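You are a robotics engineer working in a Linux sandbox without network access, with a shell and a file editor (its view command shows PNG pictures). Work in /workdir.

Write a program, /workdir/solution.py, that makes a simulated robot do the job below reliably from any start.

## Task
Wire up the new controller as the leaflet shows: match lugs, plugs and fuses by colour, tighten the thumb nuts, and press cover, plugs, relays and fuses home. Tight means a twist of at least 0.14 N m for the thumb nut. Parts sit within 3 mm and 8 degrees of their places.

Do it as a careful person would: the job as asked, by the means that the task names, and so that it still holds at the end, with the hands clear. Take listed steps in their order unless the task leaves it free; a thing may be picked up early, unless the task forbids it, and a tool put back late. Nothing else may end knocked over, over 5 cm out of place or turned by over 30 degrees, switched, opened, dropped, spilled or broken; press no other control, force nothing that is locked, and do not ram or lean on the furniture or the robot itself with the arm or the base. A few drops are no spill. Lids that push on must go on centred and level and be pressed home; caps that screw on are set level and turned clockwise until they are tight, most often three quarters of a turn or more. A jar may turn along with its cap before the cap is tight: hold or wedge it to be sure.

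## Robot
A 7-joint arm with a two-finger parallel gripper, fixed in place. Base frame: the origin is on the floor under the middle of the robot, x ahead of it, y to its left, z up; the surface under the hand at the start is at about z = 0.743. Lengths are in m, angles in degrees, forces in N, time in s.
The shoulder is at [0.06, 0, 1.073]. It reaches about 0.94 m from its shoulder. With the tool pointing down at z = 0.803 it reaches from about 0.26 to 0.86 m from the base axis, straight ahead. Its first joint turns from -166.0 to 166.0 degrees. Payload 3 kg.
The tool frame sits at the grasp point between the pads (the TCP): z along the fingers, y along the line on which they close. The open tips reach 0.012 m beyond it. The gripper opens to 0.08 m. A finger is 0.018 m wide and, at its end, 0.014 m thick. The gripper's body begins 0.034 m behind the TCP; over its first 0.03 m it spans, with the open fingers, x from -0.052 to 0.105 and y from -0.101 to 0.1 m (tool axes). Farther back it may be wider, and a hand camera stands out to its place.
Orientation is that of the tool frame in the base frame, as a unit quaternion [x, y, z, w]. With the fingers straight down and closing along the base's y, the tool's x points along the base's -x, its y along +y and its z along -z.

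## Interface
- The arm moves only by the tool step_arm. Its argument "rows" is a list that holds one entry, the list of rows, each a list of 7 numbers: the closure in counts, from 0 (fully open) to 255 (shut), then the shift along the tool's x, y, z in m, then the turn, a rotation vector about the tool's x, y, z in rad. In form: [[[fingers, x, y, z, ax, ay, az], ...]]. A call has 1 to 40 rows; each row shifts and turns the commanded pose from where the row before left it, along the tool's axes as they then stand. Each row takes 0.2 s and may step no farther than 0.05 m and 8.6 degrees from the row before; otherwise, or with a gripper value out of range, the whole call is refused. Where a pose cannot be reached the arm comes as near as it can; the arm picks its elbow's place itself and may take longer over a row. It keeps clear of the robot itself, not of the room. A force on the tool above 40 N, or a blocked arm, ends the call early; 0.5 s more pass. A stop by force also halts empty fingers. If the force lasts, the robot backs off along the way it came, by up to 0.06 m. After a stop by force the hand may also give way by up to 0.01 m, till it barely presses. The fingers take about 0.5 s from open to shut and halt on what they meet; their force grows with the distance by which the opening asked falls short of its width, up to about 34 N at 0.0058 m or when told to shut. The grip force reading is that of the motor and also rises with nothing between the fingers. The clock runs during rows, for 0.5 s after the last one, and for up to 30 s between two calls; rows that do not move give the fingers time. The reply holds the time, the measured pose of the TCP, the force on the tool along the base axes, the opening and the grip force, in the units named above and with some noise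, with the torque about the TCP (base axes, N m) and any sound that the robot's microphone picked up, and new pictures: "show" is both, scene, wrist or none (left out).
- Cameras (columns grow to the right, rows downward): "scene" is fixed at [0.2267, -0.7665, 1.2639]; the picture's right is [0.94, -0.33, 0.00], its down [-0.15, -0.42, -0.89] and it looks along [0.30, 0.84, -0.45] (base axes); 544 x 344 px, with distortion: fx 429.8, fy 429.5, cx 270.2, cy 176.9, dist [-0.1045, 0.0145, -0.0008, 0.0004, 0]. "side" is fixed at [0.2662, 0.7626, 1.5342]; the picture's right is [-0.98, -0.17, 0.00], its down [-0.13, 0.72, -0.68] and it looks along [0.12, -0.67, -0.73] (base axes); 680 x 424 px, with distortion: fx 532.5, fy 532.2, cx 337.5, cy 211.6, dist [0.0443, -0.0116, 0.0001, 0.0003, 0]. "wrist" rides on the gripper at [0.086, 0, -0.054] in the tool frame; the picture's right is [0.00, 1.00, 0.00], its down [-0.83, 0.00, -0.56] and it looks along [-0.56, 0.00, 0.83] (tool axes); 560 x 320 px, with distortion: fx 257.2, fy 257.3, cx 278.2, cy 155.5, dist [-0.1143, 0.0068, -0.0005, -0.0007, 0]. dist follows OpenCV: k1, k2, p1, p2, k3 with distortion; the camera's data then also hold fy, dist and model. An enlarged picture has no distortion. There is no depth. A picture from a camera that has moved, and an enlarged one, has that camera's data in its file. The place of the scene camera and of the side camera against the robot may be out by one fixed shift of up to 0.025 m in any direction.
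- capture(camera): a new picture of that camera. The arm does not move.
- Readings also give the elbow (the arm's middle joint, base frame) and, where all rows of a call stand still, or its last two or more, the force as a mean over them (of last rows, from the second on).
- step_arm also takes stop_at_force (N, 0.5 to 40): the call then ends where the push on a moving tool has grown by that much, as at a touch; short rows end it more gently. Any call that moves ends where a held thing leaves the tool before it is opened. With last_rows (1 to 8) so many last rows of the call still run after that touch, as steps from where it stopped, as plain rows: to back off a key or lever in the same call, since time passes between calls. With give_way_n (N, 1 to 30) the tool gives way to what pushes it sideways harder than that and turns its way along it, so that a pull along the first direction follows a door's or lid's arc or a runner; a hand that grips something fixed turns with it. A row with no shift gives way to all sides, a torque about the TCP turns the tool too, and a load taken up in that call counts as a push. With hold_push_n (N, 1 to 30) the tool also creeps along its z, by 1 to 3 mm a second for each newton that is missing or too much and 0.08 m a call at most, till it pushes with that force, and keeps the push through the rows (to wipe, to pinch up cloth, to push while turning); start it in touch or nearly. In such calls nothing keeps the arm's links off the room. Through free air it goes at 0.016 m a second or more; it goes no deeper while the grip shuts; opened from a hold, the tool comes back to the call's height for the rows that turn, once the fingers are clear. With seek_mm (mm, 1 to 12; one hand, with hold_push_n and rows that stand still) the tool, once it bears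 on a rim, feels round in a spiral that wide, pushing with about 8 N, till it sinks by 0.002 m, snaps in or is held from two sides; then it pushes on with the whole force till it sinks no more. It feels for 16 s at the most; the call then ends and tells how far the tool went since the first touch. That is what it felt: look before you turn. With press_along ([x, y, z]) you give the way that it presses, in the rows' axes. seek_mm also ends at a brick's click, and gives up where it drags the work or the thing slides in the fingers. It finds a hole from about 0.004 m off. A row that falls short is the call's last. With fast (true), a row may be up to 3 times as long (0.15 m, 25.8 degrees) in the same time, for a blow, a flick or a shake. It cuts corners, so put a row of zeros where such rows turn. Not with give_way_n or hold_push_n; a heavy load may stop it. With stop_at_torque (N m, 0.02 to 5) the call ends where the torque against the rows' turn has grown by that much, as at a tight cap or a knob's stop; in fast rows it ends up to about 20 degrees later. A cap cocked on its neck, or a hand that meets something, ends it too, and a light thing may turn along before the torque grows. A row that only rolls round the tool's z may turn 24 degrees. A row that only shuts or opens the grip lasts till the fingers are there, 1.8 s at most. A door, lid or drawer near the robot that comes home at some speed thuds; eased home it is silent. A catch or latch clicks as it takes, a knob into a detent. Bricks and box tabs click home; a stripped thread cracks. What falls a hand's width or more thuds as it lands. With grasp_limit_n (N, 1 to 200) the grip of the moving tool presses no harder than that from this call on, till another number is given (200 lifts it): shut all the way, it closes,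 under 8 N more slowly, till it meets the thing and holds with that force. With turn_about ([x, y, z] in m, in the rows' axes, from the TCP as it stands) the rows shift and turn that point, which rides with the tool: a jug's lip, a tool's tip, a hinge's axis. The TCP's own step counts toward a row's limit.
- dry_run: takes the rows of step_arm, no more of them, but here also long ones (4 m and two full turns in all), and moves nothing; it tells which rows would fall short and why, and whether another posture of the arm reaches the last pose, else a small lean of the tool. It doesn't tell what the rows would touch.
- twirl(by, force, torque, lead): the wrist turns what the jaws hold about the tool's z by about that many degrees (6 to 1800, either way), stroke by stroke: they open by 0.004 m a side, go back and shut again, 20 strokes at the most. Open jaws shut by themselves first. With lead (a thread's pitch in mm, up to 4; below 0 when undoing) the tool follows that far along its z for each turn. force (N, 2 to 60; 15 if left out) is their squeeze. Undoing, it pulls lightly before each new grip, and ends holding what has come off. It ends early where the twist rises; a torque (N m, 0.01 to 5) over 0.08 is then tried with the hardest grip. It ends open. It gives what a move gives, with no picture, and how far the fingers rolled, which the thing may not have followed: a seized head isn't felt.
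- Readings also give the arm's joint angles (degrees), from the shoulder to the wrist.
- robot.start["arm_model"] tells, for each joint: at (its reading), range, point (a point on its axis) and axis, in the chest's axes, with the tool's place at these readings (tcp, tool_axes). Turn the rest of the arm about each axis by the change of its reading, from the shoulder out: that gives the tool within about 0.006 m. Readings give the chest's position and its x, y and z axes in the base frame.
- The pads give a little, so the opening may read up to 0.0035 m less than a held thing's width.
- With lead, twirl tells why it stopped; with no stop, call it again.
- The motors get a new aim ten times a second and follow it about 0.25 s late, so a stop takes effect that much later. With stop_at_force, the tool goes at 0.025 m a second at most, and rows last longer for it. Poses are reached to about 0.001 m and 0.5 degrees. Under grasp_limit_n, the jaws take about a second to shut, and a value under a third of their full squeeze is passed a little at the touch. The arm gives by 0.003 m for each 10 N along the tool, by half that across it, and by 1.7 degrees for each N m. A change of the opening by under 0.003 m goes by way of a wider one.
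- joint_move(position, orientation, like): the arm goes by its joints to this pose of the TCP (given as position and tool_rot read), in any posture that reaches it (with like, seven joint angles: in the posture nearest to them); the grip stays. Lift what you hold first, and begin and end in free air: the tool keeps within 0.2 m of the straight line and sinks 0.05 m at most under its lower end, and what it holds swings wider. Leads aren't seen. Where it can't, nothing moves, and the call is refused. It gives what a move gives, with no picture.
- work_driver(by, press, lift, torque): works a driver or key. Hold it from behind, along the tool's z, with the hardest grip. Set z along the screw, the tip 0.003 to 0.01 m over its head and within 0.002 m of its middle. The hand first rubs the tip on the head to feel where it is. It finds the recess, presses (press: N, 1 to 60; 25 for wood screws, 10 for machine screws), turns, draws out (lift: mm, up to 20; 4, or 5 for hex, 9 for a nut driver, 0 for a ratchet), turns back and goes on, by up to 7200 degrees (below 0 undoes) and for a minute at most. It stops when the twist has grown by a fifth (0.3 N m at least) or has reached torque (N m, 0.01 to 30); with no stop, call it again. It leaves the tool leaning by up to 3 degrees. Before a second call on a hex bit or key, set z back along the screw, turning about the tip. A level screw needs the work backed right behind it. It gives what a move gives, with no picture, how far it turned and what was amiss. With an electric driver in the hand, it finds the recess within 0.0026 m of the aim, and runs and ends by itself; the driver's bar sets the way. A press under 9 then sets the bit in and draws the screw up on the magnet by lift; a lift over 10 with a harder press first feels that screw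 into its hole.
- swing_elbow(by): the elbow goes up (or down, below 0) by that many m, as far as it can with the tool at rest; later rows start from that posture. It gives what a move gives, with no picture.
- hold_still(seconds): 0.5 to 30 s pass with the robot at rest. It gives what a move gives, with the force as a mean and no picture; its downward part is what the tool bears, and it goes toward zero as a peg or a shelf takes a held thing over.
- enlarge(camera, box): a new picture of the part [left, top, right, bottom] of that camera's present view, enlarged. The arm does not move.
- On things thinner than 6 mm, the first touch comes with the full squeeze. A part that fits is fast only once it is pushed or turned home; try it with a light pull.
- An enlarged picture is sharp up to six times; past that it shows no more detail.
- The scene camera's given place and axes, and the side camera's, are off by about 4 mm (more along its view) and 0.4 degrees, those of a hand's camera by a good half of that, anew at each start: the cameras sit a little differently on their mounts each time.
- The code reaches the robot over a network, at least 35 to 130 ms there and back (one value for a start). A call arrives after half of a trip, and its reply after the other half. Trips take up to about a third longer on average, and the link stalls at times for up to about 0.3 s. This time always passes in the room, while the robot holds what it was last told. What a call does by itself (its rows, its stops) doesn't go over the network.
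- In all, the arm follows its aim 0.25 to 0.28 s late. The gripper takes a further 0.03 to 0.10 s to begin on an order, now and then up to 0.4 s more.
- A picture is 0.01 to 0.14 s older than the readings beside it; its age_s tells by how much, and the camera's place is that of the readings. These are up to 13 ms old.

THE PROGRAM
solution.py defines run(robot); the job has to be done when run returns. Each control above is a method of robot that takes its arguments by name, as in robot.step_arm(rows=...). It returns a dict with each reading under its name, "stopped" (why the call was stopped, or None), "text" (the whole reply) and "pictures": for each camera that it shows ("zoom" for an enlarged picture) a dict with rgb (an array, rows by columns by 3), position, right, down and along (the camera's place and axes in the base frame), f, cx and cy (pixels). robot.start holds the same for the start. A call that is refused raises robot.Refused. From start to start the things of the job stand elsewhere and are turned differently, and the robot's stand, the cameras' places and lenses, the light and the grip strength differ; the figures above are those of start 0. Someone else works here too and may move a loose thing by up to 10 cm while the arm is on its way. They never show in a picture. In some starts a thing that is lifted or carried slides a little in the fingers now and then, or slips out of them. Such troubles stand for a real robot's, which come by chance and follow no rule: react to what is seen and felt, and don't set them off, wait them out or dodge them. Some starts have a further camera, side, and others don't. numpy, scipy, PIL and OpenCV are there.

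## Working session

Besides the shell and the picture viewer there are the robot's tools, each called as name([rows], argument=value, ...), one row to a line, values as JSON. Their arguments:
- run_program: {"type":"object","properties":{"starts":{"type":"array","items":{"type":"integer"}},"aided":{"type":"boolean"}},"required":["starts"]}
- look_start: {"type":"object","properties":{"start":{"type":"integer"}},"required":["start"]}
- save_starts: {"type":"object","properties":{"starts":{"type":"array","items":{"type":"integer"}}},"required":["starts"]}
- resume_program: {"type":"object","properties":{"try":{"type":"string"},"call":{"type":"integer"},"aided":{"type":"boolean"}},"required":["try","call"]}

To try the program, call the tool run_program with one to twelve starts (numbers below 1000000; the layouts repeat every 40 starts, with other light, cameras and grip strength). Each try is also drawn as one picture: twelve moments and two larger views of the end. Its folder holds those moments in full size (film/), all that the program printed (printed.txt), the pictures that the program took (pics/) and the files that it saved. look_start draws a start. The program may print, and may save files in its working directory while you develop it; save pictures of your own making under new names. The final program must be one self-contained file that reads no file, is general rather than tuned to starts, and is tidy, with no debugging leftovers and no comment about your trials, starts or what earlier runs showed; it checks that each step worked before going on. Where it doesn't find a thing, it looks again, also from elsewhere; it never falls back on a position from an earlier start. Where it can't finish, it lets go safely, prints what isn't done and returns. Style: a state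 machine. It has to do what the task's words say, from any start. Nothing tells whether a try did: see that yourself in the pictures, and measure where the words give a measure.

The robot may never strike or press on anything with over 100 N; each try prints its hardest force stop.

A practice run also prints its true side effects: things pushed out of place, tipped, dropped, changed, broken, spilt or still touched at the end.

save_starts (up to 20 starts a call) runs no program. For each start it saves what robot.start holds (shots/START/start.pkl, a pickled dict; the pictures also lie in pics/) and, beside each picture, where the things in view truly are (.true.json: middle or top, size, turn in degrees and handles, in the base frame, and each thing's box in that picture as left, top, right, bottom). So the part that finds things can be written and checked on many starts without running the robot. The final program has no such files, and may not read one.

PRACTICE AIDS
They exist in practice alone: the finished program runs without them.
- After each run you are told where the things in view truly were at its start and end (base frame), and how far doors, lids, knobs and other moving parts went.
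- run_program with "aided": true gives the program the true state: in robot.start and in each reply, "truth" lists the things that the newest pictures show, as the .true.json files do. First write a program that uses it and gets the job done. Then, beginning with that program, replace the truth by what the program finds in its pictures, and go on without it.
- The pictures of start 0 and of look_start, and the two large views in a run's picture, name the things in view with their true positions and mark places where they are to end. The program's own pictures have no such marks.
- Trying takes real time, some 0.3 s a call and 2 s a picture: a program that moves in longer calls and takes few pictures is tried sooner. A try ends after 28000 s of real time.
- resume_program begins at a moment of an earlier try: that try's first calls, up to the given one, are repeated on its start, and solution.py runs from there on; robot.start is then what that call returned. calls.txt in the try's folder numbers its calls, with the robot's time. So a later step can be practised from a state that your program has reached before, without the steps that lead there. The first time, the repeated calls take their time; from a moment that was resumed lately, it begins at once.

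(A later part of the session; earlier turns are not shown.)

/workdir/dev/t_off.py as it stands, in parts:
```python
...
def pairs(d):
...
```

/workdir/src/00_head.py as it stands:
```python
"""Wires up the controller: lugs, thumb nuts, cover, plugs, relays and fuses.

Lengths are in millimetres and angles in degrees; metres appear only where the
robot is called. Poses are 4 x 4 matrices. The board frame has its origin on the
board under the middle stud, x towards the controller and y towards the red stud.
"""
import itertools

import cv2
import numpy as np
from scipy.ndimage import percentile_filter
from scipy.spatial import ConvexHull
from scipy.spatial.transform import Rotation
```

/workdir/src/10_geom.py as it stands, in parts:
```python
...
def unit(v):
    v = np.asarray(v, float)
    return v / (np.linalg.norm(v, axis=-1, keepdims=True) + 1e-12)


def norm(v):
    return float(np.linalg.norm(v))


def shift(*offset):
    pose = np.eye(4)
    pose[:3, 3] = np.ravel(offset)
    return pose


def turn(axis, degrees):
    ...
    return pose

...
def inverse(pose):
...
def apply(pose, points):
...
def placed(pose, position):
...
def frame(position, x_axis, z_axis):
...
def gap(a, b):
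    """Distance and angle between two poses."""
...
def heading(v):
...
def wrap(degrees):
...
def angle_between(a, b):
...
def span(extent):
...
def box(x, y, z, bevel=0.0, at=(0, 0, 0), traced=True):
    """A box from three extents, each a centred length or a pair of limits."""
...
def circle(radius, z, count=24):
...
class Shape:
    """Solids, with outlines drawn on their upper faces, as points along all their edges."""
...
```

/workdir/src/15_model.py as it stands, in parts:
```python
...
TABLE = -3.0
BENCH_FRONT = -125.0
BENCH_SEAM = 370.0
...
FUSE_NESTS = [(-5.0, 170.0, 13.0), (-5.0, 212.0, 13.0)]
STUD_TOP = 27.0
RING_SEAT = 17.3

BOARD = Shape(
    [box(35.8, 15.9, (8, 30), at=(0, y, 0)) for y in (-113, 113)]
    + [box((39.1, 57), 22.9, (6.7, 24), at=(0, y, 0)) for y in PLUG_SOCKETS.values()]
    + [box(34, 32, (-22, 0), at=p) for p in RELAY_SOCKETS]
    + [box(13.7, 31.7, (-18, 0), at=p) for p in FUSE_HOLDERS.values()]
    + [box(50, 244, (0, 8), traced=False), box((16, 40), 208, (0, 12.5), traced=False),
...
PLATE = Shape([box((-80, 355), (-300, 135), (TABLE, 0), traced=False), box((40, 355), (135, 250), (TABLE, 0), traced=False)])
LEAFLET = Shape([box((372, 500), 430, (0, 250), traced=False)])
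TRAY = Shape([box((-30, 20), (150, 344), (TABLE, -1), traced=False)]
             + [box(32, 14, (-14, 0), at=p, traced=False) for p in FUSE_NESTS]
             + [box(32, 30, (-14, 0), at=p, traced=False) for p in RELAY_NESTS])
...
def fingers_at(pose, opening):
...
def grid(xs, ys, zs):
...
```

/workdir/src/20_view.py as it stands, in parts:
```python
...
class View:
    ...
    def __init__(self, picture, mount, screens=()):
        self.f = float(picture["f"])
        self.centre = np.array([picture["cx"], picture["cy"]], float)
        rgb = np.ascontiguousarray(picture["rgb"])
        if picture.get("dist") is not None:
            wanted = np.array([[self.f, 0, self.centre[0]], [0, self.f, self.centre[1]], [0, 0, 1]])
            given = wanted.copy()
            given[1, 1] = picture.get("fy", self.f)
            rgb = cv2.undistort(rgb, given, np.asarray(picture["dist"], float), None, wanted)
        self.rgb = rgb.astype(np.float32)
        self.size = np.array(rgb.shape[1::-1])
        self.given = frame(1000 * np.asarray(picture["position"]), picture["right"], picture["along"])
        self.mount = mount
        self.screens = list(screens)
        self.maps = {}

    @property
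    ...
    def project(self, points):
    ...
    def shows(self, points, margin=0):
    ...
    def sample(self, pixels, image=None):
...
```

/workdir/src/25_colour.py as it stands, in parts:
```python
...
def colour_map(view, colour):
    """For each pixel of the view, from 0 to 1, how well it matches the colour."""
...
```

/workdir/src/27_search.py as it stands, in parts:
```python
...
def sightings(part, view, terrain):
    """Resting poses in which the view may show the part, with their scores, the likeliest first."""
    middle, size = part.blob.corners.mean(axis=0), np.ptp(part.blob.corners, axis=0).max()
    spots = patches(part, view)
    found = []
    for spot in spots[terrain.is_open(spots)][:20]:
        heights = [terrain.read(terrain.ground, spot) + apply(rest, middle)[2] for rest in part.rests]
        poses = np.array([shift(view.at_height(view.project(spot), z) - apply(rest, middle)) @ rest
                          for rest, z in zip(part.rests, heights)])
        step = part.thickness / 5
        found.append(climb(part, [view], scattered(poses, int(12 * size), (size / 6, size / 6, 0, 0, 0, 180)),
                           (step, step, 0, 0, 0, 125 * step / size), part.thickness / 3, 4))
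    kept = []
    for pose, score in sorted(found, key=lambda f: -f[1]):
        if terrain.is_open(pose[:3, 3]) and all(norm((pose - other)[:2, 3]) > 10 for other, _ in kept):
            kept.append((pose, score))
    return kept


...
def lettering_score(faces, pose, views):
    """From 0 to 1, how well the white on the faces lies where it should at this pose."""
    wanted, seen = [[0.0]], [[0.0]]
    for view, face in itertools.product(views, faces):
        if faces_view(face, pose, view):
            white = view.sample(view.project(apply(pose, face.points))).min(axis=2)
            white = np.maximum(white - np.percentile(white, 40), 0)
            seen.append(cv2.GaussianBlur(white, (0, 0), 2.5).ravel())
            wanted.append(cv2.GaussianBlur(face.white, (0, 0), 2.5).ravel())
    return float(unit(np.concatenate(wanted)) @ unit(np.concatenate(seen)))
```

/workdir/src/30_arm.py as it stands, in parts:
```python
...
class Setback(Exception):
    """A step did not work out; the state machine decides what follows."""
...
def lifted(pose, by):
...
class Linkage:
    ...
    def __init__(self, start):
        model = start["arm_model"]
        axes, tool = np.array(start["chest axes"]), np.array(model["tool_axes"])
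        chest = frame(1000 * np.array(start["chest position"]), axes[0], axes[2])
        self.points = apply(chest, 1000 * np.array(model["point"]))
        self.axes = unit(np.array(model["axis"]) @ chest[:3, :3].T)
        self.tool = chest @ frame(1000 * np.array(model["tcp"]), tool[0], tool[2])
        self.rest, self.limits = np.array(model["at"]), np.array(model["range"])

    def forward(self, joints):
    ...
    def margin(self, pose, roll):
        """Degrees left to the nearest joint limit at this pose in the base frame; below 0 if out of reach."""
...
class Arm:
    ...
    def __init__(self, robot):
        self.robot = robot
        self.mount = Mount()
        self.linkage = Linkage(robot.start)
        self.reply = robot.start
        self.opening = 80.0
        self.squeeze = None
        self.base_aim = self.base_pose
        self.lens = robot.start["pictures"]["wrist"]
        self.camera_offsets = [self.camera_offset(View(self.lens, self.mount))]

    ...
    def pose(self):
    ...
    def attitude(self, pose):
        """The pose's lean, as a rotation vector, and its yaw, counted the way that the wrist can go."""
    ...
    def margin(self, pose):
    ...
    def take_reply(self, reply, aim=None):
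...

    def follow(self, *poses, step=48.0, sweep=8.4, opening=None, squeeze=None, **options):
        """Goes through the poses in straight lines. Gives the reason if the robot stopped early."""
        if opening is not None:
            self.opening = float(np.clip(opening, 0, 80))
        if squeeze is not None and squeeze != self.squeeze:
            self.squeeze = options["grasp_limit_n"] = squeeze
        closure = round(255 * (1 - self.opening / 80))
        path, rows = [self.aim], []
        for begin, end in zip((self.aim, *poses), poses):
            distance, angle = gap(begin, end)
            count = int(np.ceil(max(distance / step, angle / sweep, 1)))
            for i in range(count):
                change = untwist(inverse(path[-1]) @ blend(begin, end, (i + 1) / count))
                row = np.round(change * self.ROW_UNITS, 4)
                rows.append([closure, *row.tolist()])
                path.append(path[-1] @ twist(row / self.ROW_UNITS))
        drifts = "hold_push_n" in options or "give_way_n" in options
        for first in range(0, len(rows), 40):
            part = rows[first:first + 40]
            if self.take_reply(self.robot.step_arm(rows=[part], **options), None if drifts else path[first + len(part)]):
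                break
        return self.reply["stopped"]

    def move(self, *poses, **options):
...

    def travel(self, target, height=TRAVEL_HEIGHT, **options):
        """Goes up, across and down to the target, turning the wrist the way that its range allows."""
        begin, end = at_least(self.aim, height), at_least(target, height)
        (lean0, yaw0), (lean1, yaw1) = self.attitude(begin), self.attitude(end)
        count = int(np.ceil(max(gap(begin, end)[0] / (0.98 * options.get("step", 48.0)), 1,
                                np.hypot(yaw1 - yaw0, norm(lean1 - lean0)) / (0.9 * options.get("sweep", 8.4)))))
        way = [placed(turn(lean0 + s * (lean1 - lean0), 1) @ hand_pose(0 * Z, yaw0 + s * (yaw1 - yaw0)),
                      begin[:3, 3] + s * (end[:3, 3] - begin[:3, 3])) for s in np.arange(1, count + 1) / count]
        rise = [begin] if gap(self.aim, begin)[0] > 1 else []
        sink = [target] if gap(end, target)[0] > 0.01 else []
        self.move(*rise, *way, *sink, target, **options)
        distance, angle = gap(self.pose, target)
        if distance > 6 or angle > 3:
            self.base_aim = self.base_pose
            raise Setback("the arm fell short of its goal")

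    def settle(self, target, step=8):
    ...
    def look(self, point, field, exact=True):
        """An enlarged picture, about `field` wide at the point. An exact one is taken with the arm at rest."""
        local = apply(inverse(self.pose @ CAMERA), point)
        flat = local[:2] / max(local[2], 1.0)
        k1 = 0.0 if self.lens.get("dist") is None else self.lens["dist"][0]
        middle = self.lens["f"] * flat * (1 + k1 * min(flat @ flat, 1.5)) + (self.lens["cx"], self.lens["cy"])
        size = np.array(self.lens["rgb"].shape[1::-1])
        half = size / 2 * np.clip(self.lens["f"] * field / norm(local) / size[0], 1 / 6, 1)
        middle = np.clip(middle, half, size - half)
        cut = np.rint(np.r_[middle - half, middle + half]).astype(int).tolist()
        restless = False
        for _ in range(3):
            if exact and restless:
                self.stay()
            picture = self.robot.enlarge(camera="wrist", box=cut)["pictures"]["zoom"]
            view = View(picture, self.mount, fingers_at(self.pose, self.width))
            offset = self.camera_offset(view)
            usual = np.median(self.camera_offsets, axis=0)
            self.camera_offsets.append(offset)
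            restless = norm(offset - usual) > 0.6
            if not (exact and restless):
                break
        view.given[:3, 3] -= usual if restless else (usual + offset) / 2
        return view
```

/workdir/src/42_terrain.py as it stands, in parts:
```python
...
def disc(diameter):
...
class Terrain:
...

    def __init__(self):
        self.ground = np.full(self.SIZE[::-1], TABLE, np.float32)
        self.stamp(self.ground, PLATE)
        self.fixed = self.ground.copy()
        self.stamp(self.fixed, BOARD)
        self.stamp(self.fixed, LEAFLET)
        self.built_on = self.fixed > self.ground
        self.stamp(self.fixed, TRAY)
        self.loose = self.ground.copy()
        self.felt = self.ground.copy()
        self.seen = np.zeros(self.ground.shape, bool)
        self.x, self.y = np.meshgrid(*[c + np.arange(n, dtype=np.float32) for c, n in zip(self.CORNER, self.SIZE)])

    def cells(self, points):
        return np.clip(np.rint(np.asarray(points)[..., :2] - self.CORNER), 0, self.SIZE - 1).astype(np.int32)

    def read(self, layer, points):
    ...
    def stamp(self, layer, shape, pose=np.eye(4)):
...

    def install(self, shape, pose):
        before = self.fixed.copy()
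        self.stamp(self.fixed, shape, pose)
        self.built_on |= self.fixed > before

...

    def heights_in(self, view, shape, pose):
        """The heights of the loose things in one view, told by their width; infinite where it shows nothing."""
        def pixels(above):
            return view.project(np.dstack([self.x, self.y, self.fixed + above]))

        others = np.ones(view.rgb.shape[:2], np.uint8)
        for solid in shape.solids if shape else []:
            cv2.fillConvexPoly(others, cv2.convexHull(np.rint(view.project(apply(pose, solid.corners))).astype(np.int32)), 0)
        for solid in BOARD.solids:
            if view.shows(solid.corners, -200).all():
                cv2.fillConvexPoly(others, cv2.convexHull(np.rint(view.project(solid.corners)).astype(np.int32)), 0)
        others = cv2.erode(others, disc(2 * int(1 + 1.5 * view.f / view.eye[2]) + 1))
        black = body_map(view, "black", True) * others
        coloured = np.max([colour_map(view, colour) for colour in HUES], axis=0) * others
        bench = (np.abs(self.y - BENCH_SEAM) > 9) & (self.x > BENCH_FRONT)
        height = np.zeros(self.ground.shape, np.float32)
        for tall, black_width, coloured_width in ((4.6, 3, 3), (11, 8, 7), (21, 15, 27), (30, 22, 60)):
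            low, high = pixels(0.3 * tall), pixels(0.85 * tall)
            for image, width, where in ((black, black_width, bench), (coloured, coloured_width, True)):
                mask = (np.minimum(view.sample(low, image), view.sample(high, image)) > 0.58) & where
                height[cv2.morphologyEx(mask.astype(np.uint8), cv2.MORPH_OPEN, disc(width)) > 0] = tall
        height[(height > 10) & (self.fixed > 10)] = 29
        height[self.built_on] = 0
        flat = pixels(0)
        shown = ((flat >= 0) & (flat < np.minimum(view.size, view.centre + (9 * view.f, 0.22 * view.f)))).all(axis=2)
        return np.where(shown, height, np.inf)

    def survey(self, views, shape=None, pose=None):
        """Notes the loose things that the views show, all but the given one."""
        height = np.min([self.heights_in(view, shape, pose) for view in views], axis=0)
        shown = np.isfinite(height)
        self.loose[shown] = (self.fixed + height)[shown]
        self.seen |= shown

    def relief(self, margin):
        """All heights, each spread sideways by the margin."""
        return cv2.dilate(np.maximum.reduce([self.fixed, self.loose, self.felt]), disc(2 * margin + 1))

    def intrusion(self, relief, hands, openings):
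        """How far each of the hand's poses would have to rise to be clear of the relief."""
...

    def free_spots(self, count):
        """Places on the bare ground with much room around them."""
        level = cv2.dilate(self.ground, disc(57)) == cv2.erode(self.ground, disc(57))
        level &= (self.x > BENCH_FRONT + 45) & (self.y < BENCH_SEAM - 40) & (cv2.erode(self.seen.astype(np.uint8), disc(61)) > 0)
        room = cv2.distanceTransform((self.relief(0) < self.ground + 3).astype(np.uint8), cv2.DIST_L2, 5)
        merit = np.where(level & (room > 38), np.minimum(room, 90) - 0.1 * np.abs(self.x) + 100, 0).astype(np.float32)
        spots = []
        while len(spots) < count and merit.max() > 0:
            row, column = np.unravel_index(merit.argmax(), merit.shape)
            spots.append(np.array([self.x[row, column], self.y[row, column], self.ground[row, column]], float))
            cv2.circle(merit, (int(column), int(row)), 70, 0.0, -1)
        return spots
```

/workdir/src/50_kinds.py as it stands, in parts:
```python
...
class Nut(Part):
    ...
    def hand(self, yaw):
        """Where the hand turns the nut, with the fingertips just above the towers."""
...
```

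```bash
cd /workdir && cp -r src /tmp/src_020 && python - <<'EOF'
def edit(name, *pairs):
    p=f'/workdir/src/{name}.py'; s=open(p).read()
    for a,b in zip(pairs[::2],pairs[1::2]):
        assert s.count(a)==1,(name,a,s.count(a))
        s=s.replace(a,b)
    open(p,'w').write(s)
open('/workdir/dev/ed.py','w').write('''def edit(name, *pairs):
    p=f'/workdir/src/{name}.py' if name[0].isdigit() else name; s=open(p).read()
    for a,b in zip(pairs[::2],pairs[1::2]):
        assert s.count(a)==1,(name,a,s.count(a))
        s=s.replace(a,b)
    open(p,'w').write(s)
''')
edit('15_model',
"LEAFLET = Shape([box((372, 500), 430, (0, 250), traced=False)])",
"LEAFLET = Shape([box((362 + 0.6 * z, 520), 450, (0, z), traced=False) for z in range(12, 260, 12)])",
"STUD_TOP = 27.0\n","OUTLET = np.array([178.0, -20.0, 3.0])\nSTUD_TOP = 27.0\n")
edit('20_view',
"""        self.screens = list(screens)
""","""        self.screens = list(screens)
        self.hand = None
""")
edit('27_search',
"wanted, seen = [[0.0]], [[0.0]]","wanted, seen = [[0.0]], [[200.0]]",
"heights = [terrain.read(terrain.ground, spot) +","heights = [terrain.floor(spot) +")
open('/workdir/src/27_search.py','a').write('''

def follow_wire(view, colour, pose):
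    """Points along the wire that leaves a part's tail, and the turn of the part that would uncoil the wire."""
    image = cv2.GaussianBlur(colour_map(view, colour), (0, 0), 1.0)
    bends = np.array([-40, -24, -12, -4, 4, 12, 24, 40])
    paths, turns, scores = apply(pose, [[(-17, 0, 0)]]), np.zeros(1), np.zeros(1)
    outward, best = heading(-pose[:3, 0]), (0.0, paths[0], 0.0)
    while len(paths[0]) < 80 and norm((paths[0, -1] - OUTLET)[:2]) > 50:
        paths, turns = np.repeat(paths, len(bends), axis=0), (turns[:, None] + bends).ravel()
        angles = np.radians(outward + turns)
        tips = paths[:, -1] + 4 * np.column_stack([np.cos(angles), np.sin(angles), 0 * angles])
        fresh = (np.linalg.norm(paths - tips[:, None], axis=2).min(axis=1) > 3.5) & view.shows(tips)
        scores = (scores[:, None] - (bends / 50) ** 2).ravel() + fresh * view.sample(view.project([tips]), image)[0] - 0.35
        order = np.argsort(-scores)
        _, first = np.unique(np.rint(np.column_stack([tips[order, :2] / 2, turns[order] / 15])), axis=0, return_index=True)
        kept = order[np.sort(first)[:300]]
        paths, turns, scores = np.concatenate([paths, tips[:, None]], axis=1)[kept], turns[kept], scores[kept]
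        if scores[0] > best[0]:
            best = scores[0], paths[0], turns[0]
    _, path, turned = best
    onward = heading(OUTLET - path[-1])
    return path, turned + wrap(onward - outward - turned) - onward
''')
edit('30_arm',
'''        self.rest, self.limits = np.array(model["at"]), np.array(model["range"])
''','''        self.rest, self.limits = np.array(model["at"]), np.array(model["range"], float)
        self.limits[3, 1] += 20  # Close to its base, the arm swings its elbow out instead of folding further.
''',
'''    def travel(self, target, height=TRAVEL_HEIGHT, **options):''','''    def travel(self, target, height=TRAVEL_HEIGHT, **options):''',
'''        distance, angle = gap(self.pose, target)
        if distance > 6 or angle > 3:
            self.base_aim = self.base_pose
            raise Setback("the arm fell short of its goal")
''','''        if not self.is_at(target):
            self.base_aim = self.base_pose
            self.move(target, target)
        if not self.is_at(target):
            self.base_aim = self.base_pose
            raise Setback("the arm fell short of its goal")

    def is_at(self, target):
        distance, angle = gap(self.pose, target)
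        return distance < 5 and angle < 2.5

    def unwind(self, point):
        """Turns the shoulder back, high over the bench, if it has flipped into the posture with less room."""
        if abs(self.reply["joint angles"][2]) < 95:
            return
        joints = np.array([heading(apply(inverse(self.mount.to_work), point)), 0.0, 0.0, 135.0, 0.0, 45.0, 0.0])
        tip, rotation, _ = self.linkage.forward(joints)
        self.travel(self.mount.to_work @ frame(tip, rotation[:, 0], rotation[:, 2]))
        with contextlib.suppress(self.robot.Refused):
            self.take_reply(self.robot.joint_move(position=(tip / 1000).tolist(), like=joints.tolist(),
                                                  orientation=Rotation.from_matrix(rotation).as_quat().tolist()))
''',
'''        self.squeeze = None
''','''        self.scenery = []
''',
'''opening=None, squeeze=None, **options''','''opening=None, **options''',
'''        if squeeze is not None and squeeze != self.squeeze:
            self.squeeze = options["grasp_limit_n"] = squeeze
''','',
'''fingers_at(self.pose, self.width))''','''fingers_at(self.pose, self.width) + self.scenery)''',
'''(usual + offset) / 2
''','''(usual + offset) / 2
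        view.hand = self.pose
''')
edit('00_head','import itertools','import contextlib\nimport itertools')
p='/workdir/src/42_terrain.py'; s=open(p).read()
a=s.index('    def __init__(self):'); b=s.index('    def cells(')
s=s[:a]+'''    def __init__(self):
        self.ground = np.full(self.SIZE[::-1], TABLE, np.float32)
        self.stamp(self.ground, PLATE)
        self.loose = self.ground.copy()
        self.seen = np.zeros(self.ground.shape, bool)
        self.x, self.y = np.meshgrid(*[c + np.arange(n, dtype=np.float32) for c, n in zip(self.CORNER, self.SIZE)])
        self.fixed = self.built_on = self.open = None
        self.furnish([], None)

'''+s[b:]
a=s.index('    def install('); b=s.index('    def heights_in(')
s=s[:a]+'''    def furnish(self, installed, lost_at):
        """Notes what is fixed. Loose parts are expected on top of that only around a point where one was lost."""
        self.fixed, taken = self.ground.copy(), self.ground.copy()
        for part in installed:
            self.stamp(taken, part.shape, part.seat)
        self.stamp(self.fixed, BOARD)
        self.stamp(self.fixed, LEAFLET)
        self.fixed = np.maximum(self.fixed, taken)
        self.built_on = self.fixed > self.ground
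        self.stamp(self.fixed, TRAY)
        self.open = ~self.built_on & (self.x > BENCH_FRONT - 8)
        if lost_at is not None:
            self.open |= (np.hypot(self.x - lost_at[0], self.y - lost_at[1]) < 70) & (taken == self.ground)

    def is_open(self, points):
        """Whether a loose part can lie there."""
        return self.read(self.open, points)

    def floor(self, point):
        return self.read(self.fixed if self.read(self.built_on, point) else self.ground, point)

    def in_sight(self, point, eye):
        """Whether nothing fixed stands between the eye and the near side of a thing at the point."""
        line = np.linspace(point + 12 * unit((eye - point) * (1, 1, 0)), eye, 80)
        return (self.read(self.fixed, line) < np.maximum(line[:, 2], 15)).all()

'''+s[b:]
s=s.replace("bench = (np.abs(self.y - BENCH_SEAM) > 9) & (self.x > BENCH_FRONT)","bench, seam = self.x > BENCH_FRONT, np.abs(self.y - BENCH_SEAM) < 9")
s=s.replace("((black, black_width, bench), (coloured","((black, black_width, bench & (~seam | (tall > 20))), (coloured")
s=s.replace("np.maximum.reduce([self.fixed, self.loose, self.felt])","np.maximum(self.fixed, self.loose)")
s=s.replace("self.loose[shown] = (self.fixed + height)[shown]","self.loose[shown] = np.where(height > 0, self.fixed + height, self.ground)[shown]")
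a=s.index('    def free_spots(')
s=s[:a]+'''    def free_spots(self, near, count, least_room, passable):
        """Places on level ground close to a point, with nothing higher than `passable` around them."""
        brush = disc(2 * least_room - 15)
        usable = (cv2.dilate(self.ground, brush) == cv2.erode(self.ground, brush)) & (cv2.erode(self.seen.astype(np.uint8), brush) > 0)
        usable &= (self.x > BENCH_FRONT + 45) & (self.x < 300) & (self.y > -290) & (self.y < BENCH_SEAM - 40)
        room = cv2.distanceTransform((self.relief(0) < self.ground + passable).astype(np.uint8), cv2.DIST_L2, 5)
        merit = 1000 + np.minimum(room, 2 * least_room) - 0.4 * np.hypot(self.x - near[0], self.y - near[1])
        merit = np.where(usable & (room > least_room), merit, 0).astype(np.float32)
        spots = []
        while len(spots) < count and merit.max() > 0:
            row, column = np.unravel_index(merit.argmax(), merit.shape)
            spots.append(np.array([self.x[row, column], self.y[row, column], self.ground[row, column]], float))
            cv2.circle(merit, (int(column), int(row)), 50, 0.0, -1)
        return spots
'''
open(p,'w').write(s)
EOF
cat > src/45_plan.py <<'EOF'
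# --------------------------------------------------------------------------- choosing a grip

# hand: the hand's pose; held: where the part will sit in the hand.
Grip = collections.namedtuple("Grip", "cost hand held width opening final")
# turned: by how much the hand should turn on the way so that a wire uncoils, or None.
Goal = collections.namedtuple("Goal", "cost pose turned is_seat")
Route = collections.namedtuple("Route", "cost grip goal")


def lean_of(hands):
    return np.degrees(np.arccos(np.clip(-hands[..., 2, 2], -1, 1)))


class Hold:
    """The grips on one portion of a part that close along one axis: at some angles about it, with the pads at some points.

    A hold that is not final serves only to bring the part to a place where it is easier to take.
    """

    def __init__(self, portion, axis, angles, pads, cost=0.0, final=True):
        self.points = grid(*[np.linspace(*span(extent), 9) for extent in portion])
        extent = np.ptp(self.points, axis=0)
        self.width = float(extent @ np.abs(axis))
        self.area = extent.prod() / self.width
        ways = [apply(turn(axis, angle), Y if axis[2] else -Z) for angle in angles]
        self.hands = np.array([frame(pad, np.cross(axis, way), way) @ shift(0, 0, -3) for way in ways for pad in pads])
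        self.cost, self.final = cost, final


def both_ways(portion, axis, *details, **options):
    return [Hold(portion, side * axis, *details, **options) for side in (-1, 1)]


class Planner:
    """Finds a grip that is clear of everything and within reach, where the part lies and where it is to go."""

    LEAST_PAD_AREA = 28.0
    DETOUR = 8.0

    def __init__(self, arm, terrain, part):
        self.arm, self.terrain, self.part = arm, terrain, part
        self.near, self.wide = terrain.relief(1), terrain.relief(3)
        self.known = {}

    def best_route(self, pose, aside):
        """Straight to the part's seat if that goes well; else, or if it is only in the way, to a stopover."""
        routes, stopovers = [], None
        for rolls in ([None], [-14, 14]):
            grips = self.grips(pose, rolls)
            if not aside:
                routes += self.to_seat(grips, self.part.coil)
            if grips and not any(route.cost < 4 + self.DETOUR for route in routes):
                stopovers = stopovers or self.part.stopovers(self, pose, aside)
                routes += self.route(grips, stopovers, 53)
            if any(route.cost < 12 + self.DETOUR for route in routes):
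                break
        return min(routes, key=lambda route: route.cost, default=None)

    def to_seat(self, grips, turned=None):
        return self.route([grip for grip in grips if grip.final], [Goal(0.0, self.part.seat, turned, True)], self.part.most_lean)

    def reaches(self, hand):
        key = tuple(np.rint(hand[:3] * (20, 20, 20, 0.1)).ravel())
        if key not in self.known:
            self.known[key] = self.arm.margin(hand) > 3 and self.arm.margin(lifted(hand, 50)) > 1
        return self.known[key]

    def grips(self, pose, rolls=(None,)):
        """All ways to take the part at this pose, with the closing line at these slopes or, for None, about level."""
        return [grip for twin, hold, roll in itertools.product(self.part.symmetries, self.part.holds, rolls)
                for grip in self.grips_of_hold(pose @ twin, hold, roll)]

    def grips_of_hold(self, pose, hold, roll):
        across = (pose @ hold.hands[0])[:3, 1]
        slope = 90 - angle_between(across, Z)
        askew = slope - (np.clip(slope, -self.part.most_roll, self.part.most_roll) if roll is None else roll)
        aligned = placed(turn(unit(np.cross(across, Z)), -askew) @ pose, pose[:3, 3])
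        hands = aligned @ hold.hands
        hands = hands[lean_of(hands) < 53]
        if abs(askew) > 36 or not len(hands):
            return []
        body = apply(pose, hold.points)
        spanned = max(hold.width, np.ptp(body @ hands[0, :3, 1]))
        hands[:, 2, 3] += np.maximum(0, self.terrain.intrusion(self.near, hands, spanned + 3) + 0.9)
        crowding = np.clip(self.terrain.intrusion(self.wide, hands, spanned + 9), 0, 10)
        slack = 4 + sum(2.5 * (self.terrain.intrusion(self.near, hands, spanned + more) < 0) for more in (8, 12))
        local = (body - hands[:, None, :3, 3]) @ hands[:, :3, :3]
        area = hold.area * ((np.abs(local[..., 0]) < 8.8) & (np.abs(local[..., 2] - 3) < 9.2)).mean(axis=1)
        cost = hold.cost + 250 / (area + 1) + 0.3 * crowding + 0.15 * abs(askew) + 0.03 * lean_of(hands)
        for failed in self.part.failed_grips:
            cost += 4 * (np.abs(hands - failed)[:, :3] * (3, 3, 3, 0.15) < 1).all(axis=(1, 2))
        return [Grip(cost[i], hands[i], inverse(hands[i]) @ aligned, hold.width, spanned + slack[i], hold.final)
                for i in np.flatnonzero(area > self.LEAST_PAD_AREA)]

    def route(self, grips, goals, most_lean):
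        """The best pair of grip and goal, as a list of one route or none."""
        options = []
        holds = np.array([inverse(grip.held) for grip in grips]).reshape(-1, 4, 4)
        openings = np.array([grip.width + 4 for grip in grips])
        for goal in goals:
            hands = goal.pose @ holds
            index = np.flatnonzero((lean_of(hands) < most_lean) & (np.abs(hands[:, 2, 1]) < 0.2))
            index = index[self.terrain.intrusion(self.terrain.fixed, hands[index], openings[index]) < (-0.5 if goal.is_seat else 2.5)]
            crowding = np.clip(self.terrain.intrusion(self.wide, hands[index], openings[index]) + 2, 0, 12)
            for i, cost in zip(index, goal.cost + 0.3 * crowding + 0.04 * lean_of(hands[index])):
                if goal.turned is not None:
                    cost += 14 * (abs(self.arm.attitude(hands[i])[1] - self.arm.attitude(grips[i].hand)[1] - goal.turned) > 150)
                options.append(Route(grips[i].cost + cost, grips[i], goal))
        for option in sorted(options, key=lambda route: route.cost):
            if self.reaches(option.grip.hand) and self.reaches(option.goal.pose @ inverse(option.grip.held)):
                return [option]
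        return []
EOF
sed -i 's/^import contextlib/import collections\nimport contextlib/' src/00_head.py
```

```text
(no output)
```

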